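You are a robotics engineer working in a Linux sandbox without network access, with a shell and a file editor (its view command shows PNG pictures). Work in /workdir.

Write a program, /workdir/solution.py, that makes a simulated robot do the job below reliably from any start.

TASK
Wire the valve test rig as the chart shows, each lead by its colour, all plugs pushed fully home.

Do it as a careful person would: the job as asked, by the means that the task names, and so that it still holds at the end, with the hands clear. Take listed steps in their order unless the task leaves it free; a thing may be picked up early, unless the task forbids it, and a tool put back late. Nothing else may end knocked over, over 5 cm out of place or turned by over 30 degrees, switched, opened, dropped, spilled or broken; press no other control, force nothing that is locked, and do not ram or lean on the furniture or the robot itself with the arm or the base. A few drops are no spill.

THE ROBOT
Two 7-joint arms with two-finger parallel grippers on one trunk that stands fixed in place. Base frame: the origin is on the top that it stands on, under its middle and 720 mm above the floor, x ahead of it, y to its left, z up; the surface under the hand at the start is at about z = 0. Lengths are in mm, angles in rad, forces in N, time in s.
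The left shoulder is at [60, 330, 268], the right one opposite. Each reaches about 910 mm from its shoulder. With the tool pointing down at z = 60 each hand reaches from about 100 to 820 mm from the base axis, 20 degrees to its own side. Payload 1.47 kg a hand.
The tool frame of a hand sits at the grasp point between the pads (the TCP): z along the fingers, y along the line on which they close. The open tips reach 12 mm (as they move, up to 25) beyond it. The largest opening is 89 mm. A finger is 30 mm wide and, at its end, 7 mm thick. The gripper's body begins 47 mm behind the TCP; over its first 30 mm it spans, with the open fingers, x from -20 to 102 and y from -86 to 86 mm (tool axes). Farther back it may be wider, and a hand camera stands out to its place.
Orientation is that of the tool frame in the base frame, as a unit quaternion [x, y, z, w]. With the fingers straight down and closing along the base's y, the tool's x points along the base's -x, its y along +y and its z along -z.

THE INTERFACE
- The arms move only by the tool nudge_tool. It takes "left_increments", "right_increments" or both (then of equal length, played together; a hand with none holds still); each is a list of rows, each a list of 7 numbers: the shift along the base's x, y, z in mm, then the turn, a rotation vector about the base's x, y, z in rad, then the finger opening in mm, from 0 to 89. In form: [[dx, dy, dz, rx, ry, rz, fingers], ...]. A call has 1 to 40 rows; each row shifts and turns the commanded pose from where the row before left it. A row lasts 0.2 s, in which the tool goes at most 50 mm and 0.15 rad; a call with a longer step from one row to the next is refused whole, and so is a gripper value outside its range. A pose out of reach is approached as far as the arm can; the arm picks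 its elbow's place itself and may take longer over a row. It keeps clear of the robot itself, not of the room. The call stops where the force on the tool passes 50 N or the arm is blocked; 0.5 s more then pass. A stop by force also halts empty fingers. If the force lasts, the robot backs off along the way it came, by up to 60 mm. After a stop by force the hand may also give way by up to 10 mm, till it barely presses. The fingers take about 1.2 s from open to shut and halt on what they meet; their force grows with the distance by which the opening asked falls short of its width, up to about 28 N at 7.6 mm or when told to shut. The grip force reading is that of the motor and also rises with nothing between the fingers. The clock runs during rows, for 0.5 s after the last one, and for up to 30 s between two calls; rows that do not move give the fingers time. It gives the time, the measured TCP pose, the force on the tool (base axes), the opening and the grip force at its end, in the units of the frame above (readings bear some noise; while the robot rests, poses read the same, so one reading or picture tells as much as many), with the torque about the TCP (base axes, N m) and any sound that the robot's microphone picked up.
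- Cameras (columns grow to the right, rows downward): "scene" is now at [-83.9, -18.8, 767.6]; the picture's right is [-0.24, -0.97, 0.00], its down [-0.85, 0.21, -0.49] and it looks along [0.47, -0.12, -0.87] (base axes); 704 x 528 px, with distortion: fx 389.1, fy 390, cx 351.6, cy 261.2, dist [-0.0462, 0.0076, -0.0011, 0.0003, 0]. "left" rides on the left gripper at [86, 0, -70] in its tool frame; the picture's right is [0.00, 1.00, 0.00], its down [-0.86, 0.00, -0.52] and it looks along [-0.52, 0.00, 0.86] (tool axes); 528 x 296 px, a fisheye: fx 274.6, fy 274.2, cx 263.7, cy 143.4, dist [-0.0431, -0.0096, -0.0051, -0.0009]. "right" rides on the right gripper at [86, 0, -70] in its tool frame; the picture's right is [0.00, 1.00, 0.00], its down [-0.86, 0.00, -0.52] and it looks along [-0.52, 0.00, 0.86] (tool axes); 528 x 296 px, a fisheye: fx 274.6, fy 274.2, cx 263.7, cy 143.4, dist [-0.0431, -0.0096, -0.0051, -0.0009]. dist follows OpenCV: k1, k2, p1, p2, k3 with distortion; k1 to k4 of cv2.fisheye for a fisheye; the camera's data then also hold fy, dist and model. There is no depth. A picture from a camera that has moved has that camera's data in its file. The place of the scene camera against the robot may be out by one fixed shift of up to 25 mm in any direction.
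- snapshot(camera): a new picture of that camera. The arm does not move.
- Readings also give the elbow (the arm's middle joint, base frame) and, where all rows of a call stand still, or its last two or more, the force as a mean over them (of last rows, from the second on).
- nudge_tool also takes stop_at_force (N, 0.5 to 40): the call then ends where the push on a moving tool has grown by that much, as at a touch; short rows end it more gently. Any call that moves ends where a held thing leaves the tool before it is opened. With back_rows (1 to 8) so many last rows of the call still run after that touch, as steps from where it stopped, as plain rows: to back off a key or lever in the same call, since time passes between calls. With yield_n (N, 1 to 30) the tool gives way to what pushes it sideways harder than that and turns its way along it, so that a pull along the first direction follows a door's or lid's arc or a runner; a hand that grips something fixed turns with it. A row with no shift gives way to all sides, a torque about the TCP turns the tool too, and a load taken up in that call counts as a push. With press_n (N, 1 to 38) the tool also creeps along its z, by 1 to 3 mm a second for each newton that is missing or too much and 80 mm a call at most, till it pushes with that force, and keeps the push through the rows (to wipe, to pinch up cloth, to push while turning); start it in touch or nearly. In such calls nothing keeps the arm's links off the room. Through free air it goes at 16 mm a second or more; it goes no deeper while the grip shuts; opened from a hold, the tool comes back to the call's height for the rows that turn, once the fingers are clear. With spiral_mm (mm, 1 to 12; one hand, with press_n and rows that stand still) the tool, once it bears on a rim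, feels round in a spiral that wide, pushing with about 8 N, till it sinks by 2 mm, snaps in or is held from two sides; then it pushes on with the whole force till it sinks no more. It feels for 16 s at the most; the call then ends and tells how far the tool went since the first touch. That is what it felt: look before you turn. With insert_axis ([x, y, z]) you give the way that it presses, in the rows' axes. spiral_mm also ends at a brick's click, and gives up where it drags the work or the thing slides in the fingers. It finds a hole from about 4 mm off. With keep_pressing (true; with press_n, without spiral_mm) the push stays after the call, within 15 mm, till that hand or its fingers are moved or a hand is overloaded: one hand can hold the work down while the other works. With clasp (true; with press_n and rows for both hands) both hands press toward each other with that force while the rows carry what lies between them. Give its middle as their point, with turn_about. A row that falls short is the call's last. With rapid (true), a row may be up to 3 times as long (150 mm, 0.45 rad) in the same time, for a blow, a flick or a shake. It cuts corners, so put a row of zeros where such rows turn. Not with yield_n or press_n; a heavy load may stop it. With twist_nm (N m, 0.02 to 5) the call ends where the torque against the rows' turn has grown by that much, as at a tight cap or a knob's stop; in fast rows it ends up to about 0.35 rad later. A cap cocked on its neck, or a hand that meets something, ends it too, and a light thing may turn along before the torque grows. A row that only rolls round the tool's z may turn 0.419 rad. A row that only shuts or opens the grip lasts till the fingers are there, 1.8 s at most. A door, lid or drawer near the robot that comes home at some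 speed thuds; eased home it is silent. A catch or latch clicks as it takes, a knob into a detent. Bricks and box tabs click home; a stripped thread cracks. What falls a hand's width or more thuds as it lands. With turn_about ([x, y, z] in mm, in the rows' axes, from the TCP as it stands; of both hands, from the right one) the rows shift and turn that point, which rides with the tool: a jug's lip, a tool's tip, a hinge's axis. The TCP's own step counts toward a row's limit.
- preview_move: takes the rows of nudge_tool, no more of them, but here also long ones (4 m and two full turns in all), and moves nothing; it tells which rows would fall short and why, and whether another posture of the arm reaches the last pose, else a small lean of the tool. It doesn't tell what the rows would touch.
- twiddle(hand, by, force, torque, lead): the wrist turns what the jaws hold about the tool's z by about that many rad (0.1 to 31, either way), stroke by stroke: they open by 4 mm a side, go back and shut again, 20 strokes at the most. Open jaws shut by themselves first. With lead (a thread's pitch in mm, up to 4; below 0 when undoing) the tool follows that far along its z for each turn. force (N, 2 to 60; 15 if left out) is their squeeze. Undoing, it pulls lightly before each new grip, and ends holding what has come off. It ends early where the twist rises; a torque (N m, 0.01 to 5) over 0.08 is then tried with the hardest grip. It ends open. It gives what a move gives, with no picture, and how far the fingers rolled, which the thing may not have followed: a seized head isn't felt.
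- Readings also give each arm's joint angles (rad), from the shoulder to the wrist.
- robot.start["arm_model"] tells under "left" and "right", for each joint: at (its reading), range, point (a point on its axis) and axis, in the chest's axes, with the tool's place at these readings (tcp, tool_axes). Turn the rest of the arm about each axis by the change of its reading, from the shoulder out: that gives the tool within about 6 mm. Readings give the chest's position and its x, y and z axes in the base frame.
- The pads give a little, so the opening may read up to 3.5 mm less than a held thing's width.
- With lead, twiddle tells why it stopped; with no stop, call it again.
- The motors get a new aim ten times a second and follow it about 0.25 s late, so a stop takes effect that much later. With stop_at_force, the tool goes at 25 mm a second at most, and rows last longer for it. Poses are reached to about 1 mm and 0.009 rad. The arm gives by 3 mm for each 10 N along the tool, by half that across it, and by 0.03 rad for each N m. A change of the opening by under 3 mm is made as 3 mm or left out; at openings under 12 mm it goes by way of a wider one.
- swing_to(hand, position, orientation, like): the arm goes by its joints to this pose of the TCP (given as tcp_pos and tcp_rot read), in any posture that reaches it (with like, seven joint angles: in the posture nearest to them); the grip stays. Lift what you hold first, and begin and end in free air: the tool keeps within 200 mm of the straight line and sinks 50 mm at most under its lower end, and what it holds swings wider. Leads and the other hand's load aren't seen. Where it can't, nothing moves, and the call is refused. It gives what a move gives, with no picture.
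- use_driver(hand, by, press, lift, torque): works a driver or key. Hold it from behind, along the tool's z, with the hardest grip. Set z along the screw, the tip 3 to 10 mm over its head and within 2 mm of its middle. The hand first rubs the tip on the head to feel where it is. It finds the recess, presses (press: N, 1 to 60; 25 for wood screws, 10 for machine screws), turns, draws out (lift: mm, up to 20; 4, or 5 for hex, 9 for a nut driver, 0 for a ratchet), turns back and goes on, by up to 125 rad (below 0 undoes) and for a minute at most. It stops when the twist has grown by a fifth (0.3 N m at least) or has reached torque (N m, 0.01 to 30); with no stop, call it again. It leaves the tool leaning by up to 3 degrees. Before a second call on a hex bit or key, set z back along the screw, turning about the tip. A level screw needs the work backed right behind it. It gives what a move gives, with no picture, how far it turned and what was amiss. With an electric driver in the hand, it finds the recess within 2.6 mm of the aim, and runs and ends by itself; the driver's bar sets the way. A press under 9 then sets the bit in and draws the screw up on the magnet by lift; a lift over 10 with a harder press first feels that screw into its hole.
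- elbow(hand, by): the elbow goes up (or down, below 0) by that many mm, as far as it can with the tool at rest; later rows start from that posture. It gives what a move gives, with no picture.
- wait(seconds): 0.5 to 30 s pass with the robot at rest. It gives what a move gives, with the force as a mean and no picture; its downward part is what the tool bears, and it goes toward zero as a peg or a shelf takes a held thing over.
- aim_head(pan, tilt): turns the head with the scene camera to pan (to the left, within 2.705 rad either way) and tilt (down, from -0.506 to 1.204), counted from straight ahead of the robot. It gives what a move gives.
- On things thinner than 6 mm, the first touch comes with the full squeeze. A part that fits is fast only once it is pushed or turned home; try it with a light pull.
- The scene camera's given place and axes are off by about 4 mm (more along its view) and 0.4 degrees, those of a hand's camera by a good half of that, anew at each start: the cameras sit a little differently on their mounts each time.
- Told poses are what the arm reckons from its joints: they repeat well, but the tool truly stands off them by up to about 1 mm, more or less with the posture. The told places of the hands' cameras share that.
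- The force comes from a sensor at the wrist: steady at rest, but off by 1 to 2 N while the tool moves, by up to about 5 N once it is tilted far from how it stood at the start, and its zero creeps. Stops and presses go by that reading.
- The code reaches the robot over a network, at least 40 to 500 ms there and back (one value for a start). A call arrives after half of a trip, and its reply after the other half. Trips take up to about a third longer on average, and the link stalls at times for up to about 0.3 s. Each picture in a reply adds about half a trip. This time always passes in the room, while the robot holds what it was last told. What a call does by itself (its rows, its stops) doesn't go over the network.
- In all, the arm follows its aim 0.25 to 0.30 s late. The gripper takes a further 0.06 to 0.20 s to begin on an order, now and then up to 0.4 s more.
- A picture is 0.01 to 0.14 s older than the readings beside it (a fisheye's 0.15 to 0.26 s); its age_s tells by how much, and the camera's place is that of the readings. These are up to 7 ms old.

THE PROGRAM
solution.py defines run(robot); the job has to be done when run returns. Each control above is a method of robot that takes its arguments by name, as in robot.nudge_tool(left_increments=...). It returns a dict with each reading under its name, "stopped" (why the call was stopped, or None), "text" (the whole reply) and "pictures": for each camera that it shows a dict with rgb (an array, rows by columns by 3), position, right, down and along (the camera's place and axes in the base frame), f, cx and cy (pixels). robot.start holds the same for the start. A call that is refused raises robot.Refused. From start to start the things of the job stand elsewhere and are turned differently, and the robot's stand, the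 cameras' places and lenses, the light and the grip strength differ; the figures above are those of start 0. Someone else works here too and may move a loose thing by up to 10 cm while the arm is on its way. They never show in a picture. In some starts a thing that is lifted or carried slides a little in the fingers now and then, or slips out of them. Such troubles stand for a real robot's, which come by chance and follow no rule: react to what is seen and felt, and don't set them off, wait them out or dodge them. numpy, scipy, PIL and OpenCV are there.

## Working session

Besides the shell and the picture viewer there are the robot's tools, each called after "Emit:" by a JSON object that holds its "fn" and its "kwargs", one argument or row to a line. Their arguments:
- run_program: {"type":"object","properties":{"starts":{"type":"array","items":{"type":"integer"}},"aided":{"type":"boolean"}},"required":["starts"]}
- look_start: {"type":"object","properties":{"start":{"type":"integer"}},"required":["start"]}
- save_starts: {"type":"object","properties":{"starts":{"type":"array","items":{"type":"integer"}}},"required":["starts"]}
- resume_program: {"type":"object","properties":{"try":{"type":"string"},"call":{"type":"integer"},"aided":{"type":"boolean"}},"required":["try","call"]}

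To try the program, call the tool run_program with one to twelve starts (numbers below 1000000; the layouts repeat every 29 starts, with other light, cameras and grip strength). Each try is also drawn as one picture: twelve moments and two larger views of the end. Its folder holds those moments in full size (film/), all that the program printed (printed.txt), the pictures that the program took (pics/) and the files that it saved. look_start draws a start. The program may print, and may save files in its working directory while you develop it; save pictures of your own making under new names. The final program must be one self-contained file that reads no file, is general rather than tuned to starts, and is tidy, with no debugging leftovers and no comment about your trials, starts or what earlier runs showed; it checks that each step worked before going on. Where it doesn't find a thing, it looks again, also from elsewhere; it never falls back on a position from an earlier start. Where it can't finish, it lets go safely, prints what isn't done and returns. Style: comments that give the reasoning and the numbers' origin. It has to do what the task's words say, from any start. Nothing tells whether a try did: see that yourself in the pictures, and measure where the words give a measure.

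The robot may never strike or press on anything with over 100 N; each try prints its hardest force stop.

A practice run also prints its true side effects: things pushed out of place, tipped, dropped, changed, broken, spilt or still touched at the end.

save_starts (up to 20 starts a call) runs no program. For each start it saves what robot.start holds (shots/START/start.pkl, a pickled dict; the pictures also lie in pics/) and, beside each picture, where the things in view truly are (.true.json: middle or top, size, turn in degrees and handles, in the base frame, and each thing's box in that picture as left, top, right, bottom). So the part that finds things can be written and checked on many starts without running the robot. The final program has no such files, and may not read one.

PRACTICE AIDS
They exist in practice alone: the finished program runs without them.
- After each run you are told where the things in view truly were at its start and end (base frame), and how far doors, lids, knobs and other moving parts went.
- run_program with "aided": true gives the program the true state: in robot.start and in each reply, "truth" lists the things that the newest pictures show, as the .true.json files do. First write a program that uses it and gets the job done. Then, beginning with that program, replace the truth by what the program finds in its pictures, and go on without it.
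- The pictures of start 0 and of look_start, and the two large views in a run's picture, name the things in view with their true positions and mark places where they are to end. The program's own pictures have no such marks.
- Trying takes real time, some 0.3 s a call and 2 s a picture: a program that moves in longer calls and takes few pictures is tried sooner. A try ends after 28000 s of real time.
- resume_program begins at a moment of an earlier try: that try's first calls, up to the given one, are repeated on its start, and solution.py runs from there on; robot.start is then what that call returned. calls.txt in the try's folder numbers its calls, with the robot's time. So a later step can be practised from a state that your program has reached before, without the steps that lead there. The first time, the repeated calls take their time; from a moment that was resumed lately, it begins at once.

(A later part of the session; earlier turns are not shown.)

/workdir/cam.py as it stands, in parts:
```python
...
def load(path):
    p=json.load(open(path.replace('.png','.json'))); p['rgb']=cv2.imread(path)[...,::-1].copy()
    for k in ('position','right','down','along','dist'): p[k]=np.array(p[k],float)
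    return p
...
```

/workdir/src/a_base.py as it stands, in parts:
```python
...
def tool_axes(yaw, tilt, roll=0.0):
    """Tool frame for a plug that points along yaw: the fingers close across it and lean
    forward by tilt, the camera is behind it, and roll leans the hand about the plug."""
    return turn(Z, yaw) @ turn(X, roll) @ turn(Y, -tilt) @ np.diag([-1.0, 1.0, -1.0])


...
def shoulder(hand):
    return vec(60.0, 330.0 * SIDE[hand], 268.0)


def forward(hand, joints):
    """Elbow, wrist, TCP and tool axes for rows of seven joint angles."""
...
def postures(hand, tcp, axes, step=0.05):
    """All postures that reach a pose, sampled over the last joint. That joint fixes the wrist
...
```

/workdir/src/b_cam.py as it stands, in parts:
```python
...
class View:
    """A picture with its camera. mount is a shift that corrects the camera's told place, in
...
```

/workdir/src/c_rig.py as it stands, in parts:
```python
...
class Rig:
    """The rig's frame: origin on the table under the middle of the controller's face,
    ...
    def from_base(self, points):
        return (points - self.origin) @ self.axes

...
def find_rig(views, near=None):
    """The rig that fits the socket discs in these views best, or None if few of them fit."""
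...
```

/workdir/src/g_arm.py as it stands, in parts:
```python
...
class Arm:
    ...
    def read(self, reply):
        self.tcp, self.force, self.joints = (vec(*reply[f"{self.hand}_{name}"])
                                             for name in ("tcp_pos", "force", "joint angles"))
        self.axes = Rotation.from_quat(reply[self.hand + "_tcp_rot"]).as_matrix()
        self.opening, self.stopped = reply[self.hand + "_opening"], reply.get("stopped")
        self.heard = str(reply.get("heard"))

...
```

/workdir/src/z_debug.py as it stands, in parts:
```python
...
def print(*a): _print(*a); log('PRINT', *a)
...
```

View /workdir/runs/016_start4/film.png

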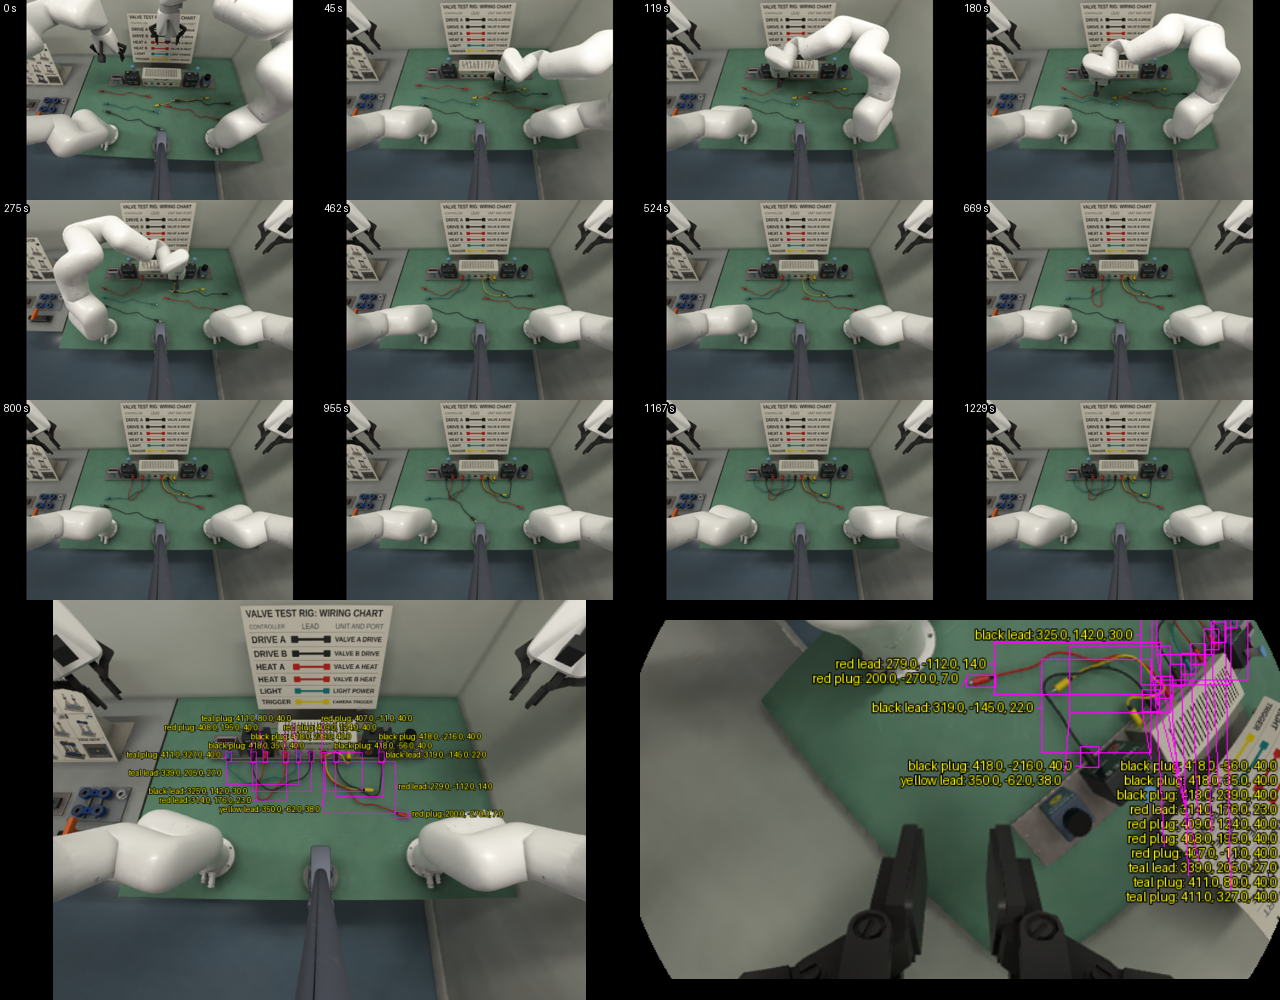

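```bash
cd /workdir && sed -n '/^CONNECT right LIGHT /,/^CONNECT right DRIVE A/p' runs/016_start4/log.txt | cut -c1-200 | head -70; python3 t14.py
```

```text
CONNECT right LIGHT socket [424.1  80.   40. ]
305 t398 travel<pick r swing  -> [ 272.2 -332.5  413.8] [-47.3   0.2  16.2] F [-0.5  0.3 -0.4] op 24.1  
306 t399 travel<pick r swing  -> [ 265.2 -278.2  378.8] [-54.5   0.2  12.7] F [-0.1  0.4  0. ] op 24.1  
307 t400 travel<pick r swing  -> [ 258.3 -222.8  342.4] [-61.2  -0.1   8.7] F [-0.2  0.2  0. ] op 23.7  
308 t402 travel<pick r swing  -> [ 251.3 -167.7  307.4] [-68.6  -0.1   5.1] F [0.1 0.6 0.1] op 23.7  
309 t403 travel<pick r swing  -> [ 244.5 -112.9  271.2] [-75.2   0.1   1. ] F [-0.3  0.  -0.4] op 23.7  
310 t404 travel<pick r swing  -> [237.2 -57.9 236. ] [-82.6   0.2  -2.6] F [ 0.1  0.  -0.4] op 24.1  
311 t405 travel<pick r swing  -> [230.7  -3.1 200.7] [-89.4  -0.1  -6.4] F [ 0.   0.3 -0.2] op 24.1  
312 t406 travel<pick r swing  -> [223.2  52.1 165.4] [-96.    0.  -10.1] F [ 0.3  0.2 -0.2] op 24.1  
313 t408 travel<pick r swing  -> [223.7  51.6 103.2] [-96.6   0.  -10.2] F [-0.3  0.4 -0.4] op 24.1  
314 t408 pick<connect r nudge [-0.3 -0.1 -1.1] -> [223.5  51.7 102.4] [-96.2   0.1 -10.1] F [-0.1  0.4 -0.3] op 24.1  
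315 pick<connect snap right
316 t410 pick<connect r nudge [ -0.6  -4.1 -50.3] -> [222.3  47.4  51.5] [-97.2  -0.2  -9.9] F [ 0.2  0.7 -0.4] op 24.1  
317 pick<connect snap right
318 t412 pick<connect r nudge stop_at_force [ 0.6  0.5 -6.4] -> [222.9  47.7  45.5] [-97.8   0.3  -9.9] F [0.1 0.8 0. ] op 24.1  
319 t415 touch_down<pick r nudge stop_at_force [ -0.    0.2 -22.4] -> [223.1  47.7  27.4] [-97.8  -0.2  -9.9] F [-0.5  0.5  0.8] op 23.7  stopped in row 11 (right hand): the force on the tool changed 
320 t416 touch_down<pick r nudge [0.  0.  0.5] -> [223.1  47.7  27.4] [-97.8  -0.2  -9.9] F [-0.4  0.7  0.2] op 23.7  
321 t417 pick<connect r nudge [0. 0. 0.] -> [223.1  47.7  27.5] [-97.8  -0.2  -9.9] F [ 0.   1.  -0.2] op 14.0  
322 pick<connect snap right
323 t419 connect<work r nudge [-0.2  0.2 74.6] -> [222.8  47.9 102.6] [-97.8   0.  -10.1] F [ 0.1  0.5 -0.3] op 14.0  
324 connect<work snap right
325 t420 travel<connect r swing  -> [245.6  53.2 101.6] [-81.8   0.  -10.2] F [-0.4  0.6 -0.1] op 14.0  
326 t422 travel<connect r swing  -> [268.1  58.8 100.4] [-65.1   0.4 -10. ] F [-0.1  0.7 -0.4] op 14.0  
327 t423 travel<connect r swing  -> [291.2  64.1  99.1] [-48.7   0.2 -10.1] F [ 0.1  0.7 -0.7] op 14.0  
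328 t424 travel<connect r swing  -> [302.3  69.1  97.8] [-32.8  -0.1 -10.1] F [ 0.   0.6 -0.3] op 14.0  
329 t425 travel<connect r swing  -> [313.2  74.5  96.7] [-16.2   0.  -10. ] F [-0.3  0.7 -0.6] op 14.0  
330 t426 travel<connect r swing  -> [324.1  80.4  95.2] [ -0.2  -0.1 -10. ] F [-0.6  0.9 -0.3] op 14.0  
331 t427 travel<connect r swing  -> [359.   80.2  95.5] [-0.2 -0.1 -9.9] F [ 0.1  0.4 -0.7] op 14.0  
332 connect<work snap right
333 t429 insert<connect r nudge [ 10.2  -0.2 -35. ] -> [368.5  79.4  59.4] [ 0.3 -0.1 -9.9] F [-0.3  0.9 -0.9] op 14.0  
334 t431 insert<connect r nudge stop_at_force [13.7  0.6  1.1] -> [382.4  79.9  60.7] [ -0.2   0.2 -10.4] F [-0.5  1.  -0.6] op 14.0  
335 insert<connect snap right
336 t436 insert<connect r nudge stop_at_force [10. -0.  0.] -> [391.1  79.4  60.4] [ -0.2   0.2 -10.3] F [-1.   0.1 -1.1] op 14.0  stopped in row 20 (right hand): the force on the tool changed by as m
337 t437 insert<connect r nudge [0. 0. 0.] -> [391.1  79.4  60.4] [ -0.2   0.2 -10.3] F [-0.4  0.3 -0.9] op 14.0  
338 t438 insert<connect r nudge [ 2.2 -0.2 -0.1] -> [392.1  79.4  60.5] [ -0.2   0.2 -10.1] F [-3.2 -0.3  0.4] op 14.0  
339 t440 insert<connect r nudge [ 2.2 -0.4  0.3] -> [394.2  79.5  60.6] [ 0.1  0.2 -9.8] F [-2.8 -0.7 -1.3] op 14.0  
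340 t441 insert<connect r nudge [ 2.2 -0.5 -0.2] -> [395.3  79.7  60.5] [  0.1  -0.4 -10.1] F [-4.2 -0.9  0.2] op 14.0  
341 t442 insert<connect r nudge [ 2.2 -0.6  0.2] -> [396.3  79.3  60.7] [ 0.2  0.1 -9.6] F [-6.1  0.6 -0.4] op 14.0  
342 t443 insert<connect r nudge [ 2.2 -0.1  0.1] -> [397.2  79.   60.7] [ 0.3 -0.  -9.6] F [-8.6 -0.5  0.7] op 14.0  
343 t445 insert<connect r nudge [ 2.2 -0.4  0.4] -> [398.8  79.5  60.4] [ -0.    0.  -10.1] F [-8.4 -0.1 -0.2] op 14.0  
344 t446 insert<connect r nudge [ 2.2 -0.3  0.1] -> [401.3  79.5  60.3] [  0.1  -0.  -10.1] F [-8.3  0.8 -0.2] op 14.0 snap 
345 t447 insert<connect r nudge [-5.2  2.7 -0.9] -> [401.3  79.6  60.3] [ -0.2   0.4 -10.1] F [-1.6 -1.5  0.6] op 14.0  
346 t448 connect<work r nudge [0. 0. 0.] -> [401.2  80.4  60.3] [ -0.2   0.4 -10.1] F [ 0.   0.5 -0.5] op 23.7  
347 t450 connect<work r nudge [ 0.  0. 55.] -> [401.6  80.4 116.2] [ -0.2   0.4 -10.1] F [ 0.   0.8 -0.7] op 23.7  
348 connect<work snap right
349 t451 travel<park r swing  -> [401.5  80.4 115.9] [ -0.2   0.4 -10.1] F [ 0.   0.8 -0.8] op 23.7  
350 t452 travel<park r swing  -> [362.9  80.3 140.8] [ -0.2   0.4 -10.2] F [0.  0.3 0. ] op 23.7  
351 t453 travel<park r swing  -> [323.6  80.5 164.8] [ -0.2   0.4 -10.2] F [ 0.3  0.6 -0.5] op 23.7  
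352 t454 travel<park r swing  -> [318.4  22.  200.9] [-5.2  0.6 -6.6] F [ 0.3  0.7 -0.7] op 23.7  
353 t455 travel<park r swing  -> [313.5 -36.8 236.7] [-10.3   0.4  -2.8] F [-0.3  1.  -0.2] op 23.7  
354 t456 travel<park r swing  -> [307.1 -95.3 271.7] [-15.1   0.3   1.3] F [-0.2  0.9 -0.1] op 23.7  
355 t457 travel<park r swing  -> [ 302.1 -154.   307.7] [-20.2   0.4   5.1] F [ 0.1  0.5 -0.8] op 23.7  
356 t458 travel<park r swing  -> [ 296.5 -211.8  343.1] [-25.5   0.1   8.6] F [-0.1  0.7 -0.4] op 23.7  
357 t460 travel<park r swing  -> [ 291.1 -271.3  379. ] [-30.6   0.4  12.4] F [-0.2  0.5 -0.3] op 23.7  
358 t461 travel<park r swing  -> [ 285.7 -329.5  414. ] [-35.3   0.3  16.3] F [-0.2  0.8 -0.7] op 23.7  
359 t462 travel<park r swing  -> [ 279.5 -387.9  450. ] [-40.7   0.1  20.3] F [ 0.   0.6 -0.8] op 23.7  
360 scene_view<survey snap scene
361 survey<work snap left
362 survey<work snap right
SURVEY DRIVE A:(-312,12,-104|0.72) HEAT B:(-158,-52,76|0.90) VALVE A HEAT:(-77,392,62|0.95) VALVE B HEAT:(-246,-395,-104|0.91) VALVE A DRIVE:(-214,350,76|0.84) VALVE B DRIVE:(-139,-362,-86|0.79) LIGHT
CONNECT right DRIVE A socket [424.1  35.   40. ]
0 r0(-59,89,-92) y0(-84,-102,96)L b0(-130,-61,87)L t0(-156,80,-96)RL b0(-229,56,-91)RL r0(-262,58,87)LR r1(-39,442,86)L r1(-260,-299,-90) b1(-221,415,91)R b1(-145,-416,-91)R t1(-111,431,83)L y1(-40,-455,-81)R [10, 10, 10, 10, 10, 11] 3.3 6.2
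1 r0(-91,59,-91)R y0(-53,-121,99) b0(-118,-99,91)L t0(-143,74,-74)RL b0(-339,-33,-107) r0(-181,-32,79)L r1(-65,413,86)L r1(-246,-381,-101) b1(-237,309,74)R b1(-114,-455,-89)R t1(-236,415,106) y1(8,-472,-81) [20, 10, 10, 10, 10, 10] 3.2 6.5
2 r0(-69,41,-93)R y0(-46,-121,103) b0(-127,-93,91)L t0(-138,41,-85)RL b0(-309,-37,-104)R r0(-228,-75,97)L r1(-42,397,87)L r1(-175,-426,-80)R b1(-210,307,74)L b1(-124,-448,-89)R t1(-157,399,94)L y1(31,-467,-76) [10, 10, 10, 10, 12, 10] 3.3 6.4
3 r0(-47,58,-85) y0(-62,-91,91) b0(-255,54,91)LR t0(-128,76,-79)RL b0(-218,69,-84)RL r0(-126,-35,82)L r1(-77,414,96)L r1(-175,-386,-98)R b1(-261,427,99) b1(-254,-302,-90) t1(-192,429,101)L y1(-54,-443,-88)R [10, 10, 10, 10, 13, 11] 3.2 6.7
4 r0(-83,88,-94)R y0(-152,25,103)L b0(-117,-111,88)L t0(-201,28,-98)RL b0(-310,10,-106) r0(-158,-49,77)L r1(-50,442,85)L r1(-249,-393,-104) b1(-212,352,76)R b1(-129,-466,-91)R t1(-151,380,84)L y1(-90,-324,-77)RL [10, 56, 10, 10, 12, 27] 3.8 6.6
5 r0(-89,27,-91)R y0(-61,-97,75)L b0(-253,2,109)L t0(-160,-27,-91)RL b0(-169,116,-91)R r0(-172,-143,106)L r1(-76,382,89)L r1(-80,-486,-76)R b1(-171,471,91)L b1(-147,-339,-79)RL t1(-150,328,86)LR y1(-151,-440,-104)R [54, 10, 10, 14, 25, 10] 3.2 5.9
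6 r0(-64,46,-90) y0(-40,-90,98) b0(-128,-100,90)L t0(-118,62,-85)RL b0(-256,-32,-96)RL r0none r1(-50,397,88)L r1(-237,-306,-75) b1(-227,322,84)R b1(-138,-457,-91)R t1(-149,414,95)L y1(6,-442,-81) [10, 10, 10, 10, 10] 3.6 6.7
7 r0(-54,10,-90) y0(-111,49,97)L b0(-148,-55,95)L t0(-232,-5,-106)R b0(-275,36,-95)R r0(-161,67,84)LR r1(-40,365,89) r1(-197,-286,-97) b1(-240,392,86) b1(-108,-409,-84) t1(-123,332,72)LR y1(-69,-303,-82)R [10, 10, 10, 10, 10, 10] 3.1 6.6
8 r0(-70,114,-97)R y0(-36,-58,89) b0(-145,-95,93)L t0(-141,-3,-106)R b0(-196,78,-87)RL r0(-278,-67,109) r1(-30,465,83)L r1(-171,-406,-72)R b1(-199,437,90)R b1(-122,-451,-86)R t1(-40,337,73) y1(-50,-412,-91)R [10, 10, 24, 10, 30, 10] 3.0 6.1
9 r0(-40,115,-96) y0(-28,-63,91) b0(-142,-88,96)L t0(-124,43,-93)R b0(-198,87,-91) r0(-229,-16,96)L r1(-4,467,81) r1(-197,-367,-84) b1(-189,440,90) b1(-106,-440,-84)R t1(-108,395,87)L y1(-33,-416,-90)R [10, 10, 13, 10, 10, 11] 2.9 6.5
```

```bash
cd /workdir && for d in runs/012_start* runs/015* runs/016* runs/017*; do echo $d $(stat -c '%y' $d/solution.py $d/calls.txt $(ls $d/pics/* | tail -1) | cut -c12-19) $(tail -1 $d/calls.txt | cut -c1-80); done; nproc; free -g | head -2; head -30 runs/016_start4/calls.txt | cut -c1-160
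```

```text
runs/012_start0 01:53:30 00:00:00 00:00:00 21 22.0 s snapshot
runs/012_start1 01:53:30 00:00:00 00:00:00 21 23.9 s snapshot
runs/012_start2 01:53:30 00:00:00 00:00:00 21 32.2 s snapshot
runs/012_start3 01:53:27 00:00:00 00:00:00 21 23.4 s snapshot
runs/012_start4 01:53:52 00:00:00 00:00:00 21 20.5 s snapshot
runs/012_start5 01:54:17 00:00:00 00:00:00 21 20.3 s snapshot
runs/012_start6 01:53:48 00:00:00 00:00:00 21 21.4 s snapshot
runs/012_start7 01:53:55 00:00:00 00:00:00 21 28.0 s snapshot
runs/012_start8 01:53:55 00:00:00 00:00:00 21 19.7 s snapshot
runs/012_start9 01:54:14 00:00:00 00:00:00 21 25.1 s snapshot
runs/015_start2 02:26:38 00:00:00 00:00:00 1 1.4 s swing_to
runs/015_start4 02:26:40 00:00:00 00:00:00 1 1.2 s swing_to
runs/015_start5 02:26:39 00:00:00 00:00:00 1 1.2 s swing_to
runs/016_start4 02:27:15 00:00:00 00:00:00 965 1228.5 s swing_to
runs/017_start4 02:56:21 00:00:00 144 183.0 s nudge_tool
2
               total        used        free      shared  buff/cache   available
Mem:               3           0           3           0           0           3
1 1.2 s swing_to
2 2.3 s swing_to
3 3.3 s swing_to
4 4.3 s swing_to
5 5.5 s swing_to
6 6.5 s swing_to
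7 7.5 s swing_to
8 8.5 s swing_to
9 9.5 s swing_to
10 10.7 s swing_to
11 11.6 s swing_to
12 12.8 s aim_head
13 12.9 s snapshot
14 13.1 s snapshot
15 14.5 s swing_to
16 15.6 s swing_to
17 16.7 s swing_to
18 17.8 s swing_to
19 18.9 s swing_to
20 20.1 s swing_to
21 21.2 s swing_to
22 22.2 s swing_to
23 23.1 s swing_to
24 24.0 s nudge_tool
25 24.1 s snapshot
26 26.0 s nudge_tool
27 27.1 s swing_to
28 28.2 s swing_to
29 29.2 s swing_to
30 30.4 s swing_tols: cannot access 'runs/017_start4/pics/*': No such file or directory
```

```bash
cd /workdir && cat > prof.py <<'EOF'
import sys,re
for d in sys.argv[1:]:
    name=None; rows=[]
    def flush():
        if len(rows)<3: return
        P=lambda l:[float(x) for x in re.search(r'-> \[([^\]]*)\]',l).group(1).split()]
        F=lambda l:[float(x) for x in re.search(r'F \[([^\]]*)\]',l).group(1).split()]
        aim=P(rows[1]); f0=F(rows[1])
        print(rows[0].split()[0],name,' '.join(f"{P(l)[0]-aim[0]-5:.1f}:{f0[0]-F(l)[0]:.0f}"+('s' if 'spiral' in l else '')+('!' if 'snap' in l[-30:] else '') for l in rows[2:]))
    for l in open(d+'/log.txt'):
        if l.startswith('CONNECT'): flush(); rows=[]; name=l[8:].split(' socket')[0]
        if ' insert<' in l and '->' in l: rows.append(l)
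    flush()
EOF
python3 prof.py runs/016_start4; cat src/x_probe.py; cut -c1-150 runs/017_start4/log.txt | head -60
```

```text
90 right HEAT A 1.1:0 6.8:6s 6.8:6 6.7:11 6.7:14 6.8:18 6.8:20 8.0:21 10.1:21 12.0:22 13.2:23 13.3:6
148 right HEAT A 2.1:1 6.3:1s 6.3:0 6.0:4 5.8:8 5.9:9 5.9:14 5.7:17 6.1:19 6.6:20 10.6:17! 11.3:1
208 left TRIGGER 0.8:-1 7.9:2s 7.9:1 7.8:4 7.8:6 7.9:11 8.0:13 8.3:15 9.8:16 11.8:16! 11.9:0
267 left DRIVE B 0.9:1 11.5:1s 11.4:-0 11.3:3 11.3:8 11.2:11 11.3:13 11.3:16 11.6:21 11.6:23 12.2:24 12.2:29 12.2:31 12.3:34 25.1:16 27.4:17 29.8:18! 30.3:1
333 right LIGHT 3.7:0 3.7:-0 4.7:3 6.8:2 7.9:4 8.9:6 9.8:8 11.4:8 13.9:8! 13.9:1
443 left HEAT B 2.0:0 2.0:0 2.2:2 3.6:6 4.3:7 5.1:8 7.2:8 8.4:11! 8.3:-0
495 left VALVE A HEAT -0.5:-0 9.4:1s 9.4:0 8.6:6 8.4:8 9.4:11 9.8:16 9.8:19 9.9:23 9.9:26 9.9:29 10.3:32 11.1:33 11.5:38 12.1:-1
550 left VALVE A HEAT 0.8:0 8.8:0s 8.8:-0 8.6:5 8.5:10 9.8:10! 10.3:0
655 right VALVE A DRIVE 4.9:0 4.8:0 7.8:0 9.4:2 10.8:2 11.5:4 12.3:6 15.2:4 17.6:4 18.0:6 18.7:9 19.4:12 19.8:12 20.1:14 23.3:12 25.9:12 27.6:12 29.2:12! 29.3:0
719 right VALVE B DRIVE 5.9:0 5.8:0 7.7:1 9.9:0 11.1:3 12.1:6 14.5:5 16.3:5 18.2:6 18.5:9 19.4:13 19.9:14 20.4:18 20.9:21 24.2:16 26.9:16 29.5:16! 29.6:-0
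779 left LIGHT POWER -0.2:0 9.1:3s 9.0:1 8.7:5 8.4:11 8.4:15 8.5:18 10.7:16 12.2:16! 13.3:1
886 right DRIVE A 5.8:1 5.9:1 8.3:-0 10.3:0 11.3:2 12.3:4 12.8:6 16.5:3 18.4:5 18.9:7 19.8:10 20.3:12 20.8:15 25.4:9 27.5:10 29.7:10! 29.8:1

def run(robot):
    hand=min(HANDS,key=lambda h:robot.start[h+'_tcp_pos'][2]); arm=Arm(robot,hand); arm.grip=SHUT
    arm.nudge(still=3); p0=arm.pose; rest=arm.force; out=[]
    np.set_printoptions(precision=1,suppress=True); print(p0[:3])
    for dy,dz in [(d,0) for d in (-2.4,-1.6,-.8,0,.8,1.6,2.4)]+[(0,d) for d in (-2.4,-1.6,-.8,.8,1.6,2.4)]:
        arm.go(moved(p0,vec(0,dy,dz))); arm.go(moved(p0,vec(0,dy,dz)),still=1); a=arm.tcp
        arm.nudge(10.5*X,step=1.2,still=3)
        print((a-p0[:3])[1:],'->',arm.tcp-p0[:3]-5*X,'F',arm.force-rest)
        arm.nudge(-10.5*X,step=3)cut: runs/017_start4/log.txt: No such file or directory
```

```bash
cd /workdir && grep -n -B3 -A4 REFUSED runs/016_start4/log.txt | cut -c1-260 | head -70; grep -c REFUSED runs/016_start4/log.txt; grep -i -E "block" runs/016_start4/log.txt | cut -c1-250
```

```text
604-577 t743 travel<pick r swing  -> [ 234.4 -312.9  278.5] [-85.3  -0.1   2. ] F [0.4 0.1 0. ] op 23.7  
605-578 t744 travel<pick r swing  -> [ 219.4 -287.3  221.8] [-100.2    0.2   -4.2] F [0.3 0.4 0.2] op 23.7  
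606-579 t745 travel<pick r swing  -> [ 204.1 -262.4  165.4] [-115.     0.2  -10.2] F [0.5 0.8 0.3] op 23.7  
607:580 travel<pick swing_to REFUSED it found no way there; nothing moved
608-581 t747 travel<pick r nudge [ -0.1   0.2 -62.4] -> [ 203.7 -262.2  102.4] [-115.    -0.3   -9.9] F [ 0.7  0.8 -0.1] op 23.7  
609-582 t748 pick<connect r nudge [ 0.3  0.  -0.3] -> [ 203.8 -262.2  102.7] [-114.9   -0.2   -9.8] F [ 0.7  0.8 -0.1] op 23.7  
610-583 pick<connect snap right
611-584 t751 pick<connect r nudge [ -0.7  -1.4 -50.6] -> [ 205.2 -264.8  101.7] [-115.2    0.   -10.1] F [0.6 0.7 0.2] op 23.7  stopped in row 1 (right hand): the arm was blocked (forearm on something outside); the com
--
632-602 t775 travel<pick r swing  -> [ 234.4 -312.3  279.1] [-84.9   0.    1.9] F [-0.1  0.5  0.2] op 23.7  
633-603 t776 travel<pick r swing  -> [ 219.1 -287.8  221.4] [-99.4  -0.2  -4. ] F [0.3 0.4 0. ] op 23.7  
634-604 t777 travel<pick r swing  -> [ 204.  -261.9  164.9] [-114.2   -0.1  -10.5] F [0.6 0.3 0.4] op 23.7  
635:605 travel<pick swing_to REFUSED it found no way there; nothing moved
636-606 t779 travel<pick r nudge [ -0.1  -0.5 -61.9] -> [ 203.6 -262.6  102.9] [-114.2    0.1   -9.8] F [0.2 0.8 0.2] op 23.7  
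637-607 t780 pick<connect r nudge [ 0.3  0.2 -0.8] -> [ 203.8 -262.6  102.1] [-114.2    0.1   -9.6] F [0.6 0.3 0.1] op 23.7  
638-608 pick<connect snap right
639-609 t784 pick<connect r nudge [ -0.9  -1.  -50. ] -> [ 205.  -266.8  103. ] [-114.8   -0.2   -9.8] F [0.3 0.6 0.3] op 23.7  stopped in row 1 (right hand): the arm was blocked (forearm on something outside); the com
--
972-925 t1175 travel<pick r swing  -> [ 234.1 -313.   279.1] [-84.4   0.    1.9] F [0.4 1.1 0.6] op 23.7  
973-926 t1176 travel<pick r swing  -> [ 219.  -287.4  221.5] [-99.   -0.   -3.9] F [0.7 1.1 0.4] op 23.7  
974-927 t1177 travel<pick r swing  -> [ 203.2 -263.4  164.9] [-113.7   -0.   -10.1] F [0.3 1.  0.3] op 23.7  
975:928 travel<pick swing_to REFUSED it found no way there; nothing moved
976-929 t1179 travel<pick r nudge [  0.3   0.7 -61.9] -> [ 203.8 -262.1  102.7] [-113.7   -0.1  -10. ] F [0.2 0.8 0.6] op 23.7  
977-930 t1180 pick<connect r nudge [-0.3 -0.6 -0.6] -> [ 203.6 -263.2  102.7] [-113.7   -0.1  -10. ] F [0.6 1.  0.4] op 23.7  
978-931 pick<connect snap right
979-932 t1183 pick<connect r nudge [ -0.3  -0.3 -50.6] -> [ 208.8 -270.    67. ] [-115.2    0.3  -10.4] F [0.9 1.1 0.5] op 23.7  stopped in row 5 (right hand): the arm was blocked (forearm on something outside); the com
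--
1000-950 t1206 travel<pick r swing  -> [ 234.4 -311.9  278.2] [-84.8  -0.    1.7] F [1.  0.7 0.7] op 23.7  
1001-951 t1208 travel<pick r swing  -> [ 218.9 -286.7  221.8] [-99.5   0.2  -4.1] F [0.9 0.7 0.5] op 23.7  
1002-952 t1209 travel<pick r swing  -> [ 203.6 -262.2  164.9] [-114.2    0.1  -10. ] F [0.8 0.9 0.5] op 23.7  
1003:953 travel<pick swing_to REFUSED it found no way there; nothing moved
1004-954 t1210 travel<pick r nudge [  0.3   0.2 -61.9] -> [ 204.1 -262.2  103.1] [-114.1   -0.   -10. ] F [0.7 0.9 0.6] op 23.7  
1005-955 t1212 pick<connect r nudge [-0.2  0.2 -1. ] -> [ 204.1 -262.3  101.8] [-114.6    0.   -10. ] F [0.8 0.7 0.6] op 23.7  
1006-956 pick<connect snap right
1007-957 t1214 pick<connect r nudge [ -0.9  -1.2 -49.7] -> [ 204.9 -265.4   60.5] [-114.7   -0.6  -10.3] F [0.3 0.9 0.6] op 23.7  stopped in row 5 (right hand): the arm was blocked (forearm on something outside); the com
4
584 t751 pick<connect r nudge [ -0.7  -1.4 -50.6] -> [ 205.2 -264.8  101.7] [-115.2    0.   -10.1] F [0.6 0.7 0.2] op 23.7  stopped in row 1 (right hand): the arm was blocked (forearm on something outside); the com
586 t755 pick<connect r nudge stop_at_force [ -1.9   1.2 -56.6] -> [ 203.6 -263.7   63.6] [-114.6   -0.1  -10. ] F [ 0.3  0.6 -0.3] op 23.7  stopped in row 15 (right hand): the arm was blocked (forearm on something outside); the co
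587 t756 touch_down<pick r nudge stop_at_force [ -0.3   0.1 -40.5] -> [ 204.2 -265.8   61.5] [-115.3   -0.1  -10.3] F [0.5 0.5 0.1] op 23.7  stopped in row 3 (right hand): the arm was blocked (forearm on something outside); the com
589 t759 let_go<work r nudge [ 0.   0.  48.9] -> [ 203.3 -269.3   63.1] [-114.8    0.1  -11.2] F [0.3 1.1 0.1] op 23.7  stopped in row 2 (right hand): the arm was blocked (forearm on something outside); the com
609 t784 pick<connect r nudge [ -0.9  -1.  -50. ] -> [ 205.  -266.8  103. ] [-114.8   -0.2   -9.8] F [0.3 0.6 0.3] op 23.7  stopped in row 1 (right hand): the arm was blocked (forearm on something outside); the com
611 t788 pick<connect r nudge stop_at_force [ -1.7   3.5 -57.9] -> [ 203.4 -264.8   65.1] [-114.4   -0.2  -10. ] F [0.3 0.3 0.2] op 23.7  stopped in row 15 (right hand): the arm was blocked (forearm on something outside); the co
612 t788 touch_down<pick r nudge stop_at_force [ -0.1   1.5 -42. ] -> [ 204.  -267.1   64. ] [-114.9   -0.3  -10.3] F [0.3 0.3 0.1] op 23.7  stopped in row 3 (right hand): the arm was blocked (forearm on something outside); the com
614 t792 let_go<work r nudge [ 0.   0.  46.7] -> [ 203.1 -269.8   66. ] [-115.    -0.1  -11.1] F [ 0.1  0.6 -0.2] op 23.7  stopped in row 2 (right hand): the arm was blocked (forearm on something outside); the com
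932 t1183 pick<connect r nudge [ -0.3  -0.3 -50.6] -> [ 208.8 -270.    67. ] [-115.2    0.3  -10.4] F [0.9 1.1 0.5] op 23.7  stopped in row 5 (right hand): the arm was blocked (forearm on something outside); the com
934 t1185 pick<connect r nudge stop_at_force [ -5.6   6.4 -21.9] -> [ 206.3 -267.    57.2] [-114.7    0.2  -10.3] F [0.8 0.9 0.6] op 23.7  stopped in row 6 (right hand): the arm was blocked (forearm on something outside); the com
935 t1186 touch_down<pick r nudge stop_at_force [ -3.1   3.4 -34.1] -> [ 206.2 -255.1   55.4] [-115.     0.2  -10.6] F [0.9 0.8 0.4] op 23.7  stopped in row 3 (right hand): the arm was blocked (forearm on something outside); the com
937 t1189 let_go<work r nudge [ 0.   0.  54.6] -> [ 206.8 -256.4   63.8] [-114.8    0.5  -10.7] F [0.5 0.8 0.3] op 23.7  stopped in row 3 (right hand): the arm was blocked (forearm on something outside); the com
957 t1214 pick<connect r nudge [ -0.9  -1.2 -49.7] -> [ 204.9 -265.4   60.5] [-114.7   -0.6  -10.3] F [0.3 0.9 0.6] op 23.7  stopped in row 5 (right hand): the arm was blocked (forearm on something outside); the com
959 t1215 pick<connect r nudge stop_at_force [ -1.6   1.9 -15.4] -> [ 204.4 -265.6   58.2] [-114.6   -0.5  -10.4] F [0.7 1.1 0.7] op 23.7  stopped in row 3 (right hand): the arm was blocked (forearm on something outside); the com
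960 t1217 touch_down<pick r nudge stop_at_force [ -1.1   2.1 -35.1] -> [ 204.2 -267.7   58. ] [-115.1   -0.5  -10.7] F [0.8 1.2 0.6] op 23.7  stopped in row 1 (right hand): the arm was blocked (forearm on something outside); the com
962 t1220 let_go<work r nudge [ 0.  0. 52.] -> [ 204.  -268.9   69.8] [-114.7   -0.2  -10.8] F [0.8 1.  0.6] op 23.7  stopped in row 3 (right hand): the arm was blocked (forearm on something outside); the com
```

```bash
cd /workdir && cat > t18.py <<'EOF'
exec(open('dev.py').read())
import re
rig=Rig(424.1,12.5)
# all swing poses of run 016: wrist distance to the shoulder and column
rows=[]
for l in open('runs/016_start4/log.txt'):
    m=re.search(r' ([lr]) (swing|nudge).*-> \[([^\]]*)\] \[([^\]]*)\]',l)
    if not m: continue
    h='left' if m.group(1)=='l' else 'right'; p=np.array(m.group(3).split(),float); e=np.radians(np.array(m.group(4).split(),float))
    R=tool_axes(e[0],-e[2],e[1]); q=postures(h,p,R); q=q[abs(q[:,4])<1.7]
    if not len(q): print('none',l[:80]); continue
    el=forward(h,q)[0]; k=el[:,2].argmax()
    rows.append((np.linalg.norm((p-shoulder(h))[:2]),l.split()[0],h[0],m.group(2),p,q[k],el[k],np.linalg.norm(forward(h,q[k])[1][0]-shoulder(h))))
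rows.sort(key=lambda r:r[0])
seen=set()
for r in rows:
    key=(r[2],r[3],tuple(np.round(r[4]/25)))
    if key in seen: continue
    seen.add(key)
    if len(seen)<22: print('%.0f'%r[0],*r[1:7],'%.0f'%r[7])
EOF
python3 t18.py
```

```text
155 615 r swing [ 203.  -269.7  103.1] [ 0.53 -0.97  0.02  3.11 -0.1   1.17 -0.55] [-124.36 -436.73  475.9 ] 148
155 614 r nudge [ 203.1 -269.8   66. ] [-1.98  1.06  2.27  3.11 -0.86  1.27 -0.  ] [   1.66 -564.58  441.71] 147
156 591 r swing [ 203.5 -269.5  164.9] [ 0.56 -1.07 -0.    2.96 -0.11  1.41 -0.55] [-135.4  -453.12  455.79] 192
157 960 r nudge [ 204.2 -267.7   58. ] [-1.98  1.01  2.24  3.12 -0.88  1.21 -0.  ] [   5.99 -557.67  451.99] 146
158 609 r nudge [ 205.  -266.8  103. ] [ 0.54 -0.98 -0.    3.11 -0.11  1.15 -0.55] [-123.39 -440.22  474.94] 147
159 952 r swing [ 203.6 -262.2  164.9] [ 0.57 -1.07  0.01  2.96 -0.09  1.39 -0.55] [-134.65 -454.93  455.37] 192
159 581 r nudge [ 203.7 -262.2  102.4] [ 0.59 -0.96 -0.04  3.11 -0.13  1.15 -0.5 ] [-113.49 -449.3   478.41] 149
163 617 r swing [ 218.5 -293.8  222.2] [ 0.34 -1.19 -0.01  2.85 -0.08  1.52 -1.05] [-177.65 -415.16  425.72] 225
164 938 r swing [ 206.5 -256.7  102.9] [ 0.64 -0.92 -0.05  3.09 -0.16  1.13 -0.45] [ -99.64 -451.31  488.01] 155
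164 936 r nudge [ 206.2 -255.3   55.4] [ 1.16 -0.88 -0.82  3.11 -0.81  1.09 -0.  ] [  13.95 -531.71  482.  ] 148
164 937 r nudge [ 206.8 -256.4   63.8] [-2.11  0.85  2.51  3.12 -0.66  1.06 -0.1 ] [ -11.76 -511.74  492.56] 146
165 926 r swing [ 219.  -287.4  221.5] [ 0.36 -1.19 -0.01  2.85 -0.07  1.51 -1.05] [-175.75 -419.59  426.12] 224
174 618 r swing [ 233.7 -316.7  279.2] [ 0.06 -1.13 -0.01  2.68  0.02  1.59 -1.6 ] [-181.52 -344.85  441.36] 276
175 602 r swing [ 234.4 -312.3  279.1] [ 0.06 -1.12 -0.    2.68  0.03  1.59 -1.6 ] [-181.11 -344.89  441.92] 276
184 364 r swing [ 237.9 -282.9  378.8] [-0.05 -0.88  0.02  2.28  0.2   1.86 -2.15] [-132.71 -318.86  494.59] 384
186 365 r swing [ 216.9 -229.6  343.1] [ 0.34 -1.01  0.    2.46  0.16  1.71 -1.65] [-147.92 -404.37  467.61] 338
189 924 r swing [ 249.  -337.8  335.9] [-0.18 -0.95 -0.01  2.44  0.11  1.72 -2.1 ] [-143.64 -293.66  482.04] 343
190 576 r swing [ 249.7 -337.1  335.8] [-0.2  -0.94  0.    2.44  0.12  1.72 -2.1 ] [-142.26 -288.83  482.48] 343
199 363 r swing [ 258.6 -335.   414.2] [-0.27 -0.68  0.01  2.07  0.18  2.   -2.5 ] [ -78.65 -291.98  528.64] 438
204 382 r swing [ 197.4 -179.5  308.1] [ 0.7  -1.03  0.02  2.57  0.1   1.56 -1.15] [-111.26 -473.15  464.94] 307
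205 762 l nudge [263.3 354.3  52.5] [ 0.45 -0.68 -0.62  3.11 -0.83  0.8  -0.95] [-63.37 423.16 522.37] 147
```

```bash
cd /workdir && ls shots/10 shots/10/pics; python3 -c "
import json
d=json.load(open('shots/10/pics/000_scene.true.json'))
for t in (d if isinstance(d,list) else d['things'])[:6]: print(t)
"; cat > t19.py <<'EOF'
exec(open('dev.py').read())
for s in range(29):
    st=pickle.load(open(f'shots/{s}/start.pkl','rb')); rig=find_rig([View(st['pictures']['scene'])])
    T=set()
    for f in glob.glob(f'shots/{s}/pics/*.true.json'):
        d=json.load(open(f))
        for t in (d if isinstance(d,list) else d['things']):
            if 'plug' in t['name']: T.add((t['name'][0],*np.round(rig.from_base(np.array(t['centre']))[:2]).astype(int)))
    print(s,np.round(rig.origin[:2]).astype(int),*['%s(%d,%d)'%t for t in sorted(T,key=lambda t:-t[2])])
EOF
python3 t19.py
```

```text
shots/10:
pics
start.pkl

shots/10/pics:
000_left.json
000_left.png
000_left.true.json
000_right.json
000_right.png
000_right.true.json
000_scene.json
000_scene.png
000_scene.true.json
{'name': 'black lead', 'centre': [271.0, -510.0, 3.0], 'corners': [[239.0, -357.0, 8.0], [302.0, -664.0, 8.0], [302.0, -664.0, 8.0], [239.0, -357.0, 8.0]], 'top_z': 8.0}
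{'name': 'black plug', 'centre': [233.0, -326.0, 8.0], 'size': [16.0, 16.0, 68.0], 'yaw': 21.0, 'tilt': 90, 'foot_top_z': [0.0, 16.0], 'box': [419, 244, 441, 257]}
{'name': 'black plug', 'centre': [308.0, -695.0, 8.0], 'size': [16.0, 16.0, 68.0], 'yaw': 54.0, 'tilt': 90, 'foot_top_z': [0.0, 16.0]}
{'name': 'black lead', 'centre': [151.0, 98.0, 3.0], 'corners': [[153.0, 255.0, 8.0], [146.0, -58.0, 8.0], [146.0, -58.0, 8.0], [153.0, 255.0, 8.0]], 'top_z': 8.0, 'box': [214, 308, 341, 345]}
{'name': 'black plug', 'centre': [145.0, -90.0, 8.0], 'size': [16.0, 16.0, 68.0], 'yaw': 163.0, 'tilt': 90, 'foot_top_z': [0.0, 16.0], 'box': [341, 302, 368, 311]}
{'name': 'black plug', 'centre': [154.0, 287.0, 8.0], 'size': [16.0, 16.0, 68.0], 'yaw': 170.0, 'tilt': 90, 'foot_top_z': [0.0, 16.0], 'box': [185, 342, 215, 353]}
0 [ 410 -124] r(-26,430) t(-97,422) b(-207,412) r(-46,74) t(-142,64) r(-250,46) b(-213,35) b(-112,-62) r(-244,-311) b(-133,-439)
1 [404 -37] t(-218,420) r(-46,413) b(-215,318) t(-123,71) r(-72,58) r(-161,-31) b(-323,-43) b(-99,-90) r(-228,-381) b(-96,-467)
2 [ 427 -141] t(-163,404) r(-47,401) b(-214,320) r(-68,45) t(-138,44) b(-313,-44) r(-228,-70) b(-127,-78) r(-179,-423) b(-124,-455)
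3 [ 426 -143] b(-268,441) t(-199,437) r(-83,421) t(-129,82) b(-256,70) r(-47,67) b(-218,67) r(-126,-28) b(-251,-307) r(-171,-381)
4 [410   9] r(-42,447) t(-142,387) b(-201,366) r(-72,92) t(-188,29) b(-302,3) r(-143,-46) b(-101,-97) r(-232,-391) b(-111,-474)
5 [409 -36] b(-157,480) r(-62,381) t(-136,330) b(-155,104) r(-75,25) b(-242,9) t(-145,-31) r(-157,-144) b(-130,-351) r(-65,-488)
6 [427 -30] t(-154,411) r(-55,393) b(-230,325) t(-124,51) r(-68,37) r(-335,29) b(-261,-50) b(-133,-99) r(-242,-315) b(-143,-476)
7 [ 373 -140] b(-244,400) r(-44,367) t(-126,336) r(-161,67) b(-275,25) r(-54,11) t(-232,-10) b(-148,-45) r(-193,-288) b(-102,-420)
8 [ 425 -135] r(-32,464) b(-202,443) t(-42,337) r(-71,109) b(-198,66) t(-144,-9) r(-279,-70) b(-147,-91) r(-172,-410) b(-121,-467)
9 [355  96] r(18,486) b(-169,471) t(-88,418) r(-22,132) b(-180,94) t(-107,57) r(-211,2) b(-126,-61) r(-180,-353) b(-86,-437)
10 [ 315 -197] b(-162,484) r(-30,475) t(-123,441) r(-29,118) b(-170,107) t(-100,80) r(-93,-11) b(-81,-129) r(-178,-357) b(-5,-498)
11 [413  17] b(-66,504) t(-128,425) r(-37,422) b(-70,127) r(-23,66) t(-145,64) r(-77,34) b(-125,-59) r(-203,-300) b(-224,-423)
12 [ 419 -133] r(-3,451) t(-136,449) b(-296,356) r(-36,96) t(-103,90) r(-197,52) b(-276,-20) b(-101,-53) r(-268,-297) b(-114,-429)
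13 [ 403 -149] r(-3,471) t(-65,386) b(-277,374) r(-33,116) t(-15,29) b(-209,3) r(-131,-21) b(-94,-93) r(-134,-378) b(-116,-468)
14 [ 420 -136] b(-189,461) t(-31,409) r(-79,306) b(-215,85) r(-161,73) t(-90,52) r(-137,-45) b(-233,-61) r(-160,-284) b(-145,-426)
15 [ 417 -132] r(-80,454) t(-150,388) b(-196,345) r(-84,97) t(-89,32) b(-260,-26) r(-177,-57) b(-136,-87) r(-280,-398) b(-131,-464)
16 [ 362 -134] t(-60,482) r(-20,405) b(-186,324) t(-80,122) r(-18,48) r(-152,-41) b(-242,-48) b(-95,-58) r(-231,-388) b(-133,-432)
17 [423 -33] b(-167,453) t(-101,403) r(-55,381) b(-192,77) t(-155,46) r(-80,26) b(-126,-46) r(-233,-59) r(-268,-414) b(-114,-423)
18 [ 416 -134] r(38,456) t(-35,401) b(-295,380) r(-56,112) t(-66,42) b(-252,6) b(-105,-51) r(-246,-92) b(-86,-427) r(-148,-435)
19 [ 374 -186] t(-8,487) b(-217,324) r(-32,315) t(-87,134) r(-171,39) r(-32,-41) b(-294,-45) b(-107,-66) r(-202,-316) b(-141,-442)
20 [412 -84] r(2,440) t(-99,415) b(-179,356) r(-26,84) t(-120,54) b(-230,-16) r(-176,-46) b(-115,-61) r(-146,-395) b(-242,-403)
21 [420 -27] t(-33,422) r(-45,348) b(-192,329) t(-107,69) r(-216,-7) r(-32,-8) b(-308,-30) b(-142,-86) r(-237,-363) b(-152,-463)
22 [394 -36] t(-23,498) r(-26,380) b(-214,350) t(-18,141) b(-201,37) r(-1,24) b(-243,-26) r(-199,-57) b(-226,-340) r(-176,-413)
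23 [ 358 -187] t(-127,442) r(-49,431) b(-168,382) t(-117,82) r(-61,75) b(-225,9) r(-146,-7) b(-106,-90) r(-156,-364) b(-125,-467)
24 [410 -76] t(2,461) r(-40,445) b(-252,406) t(-87,112) r(-36,97) b(-168,39) b(-120,-76) r(-194,-124) b(-218,-442) r(-166,-477)
25 [ 425 -124] b(-174,465) r(-60,437) t(-248,347) b(-198,89) r(-69,81) t(-159,-3) b(-107,-48) r(-103,-146) b(-128,-425) r(-7,-489)
26 [409 -32] t(-155,439) r(-21,377) b(-226,305) t(-115,80) r(-309,56) r(-67,23) b(-227,11) b(-272,-70) r(-212,-287) b(-246,-366)
27 [411 -39] t(0,478) r(-42,400) b(-164,379) t(-77,126) r(-304,60) r(-69,52) b(-214,5) b(-100,-107) r(-251,-293) b(-110,-483)
28 [ 396 -134] t(27,452) r(-53,367) b(-280,325) t(-56,103) r(-8,14) r(-74,-45) b(-214,-45) b(-114,-91) r(-171,-388) b(-97,-468)
```

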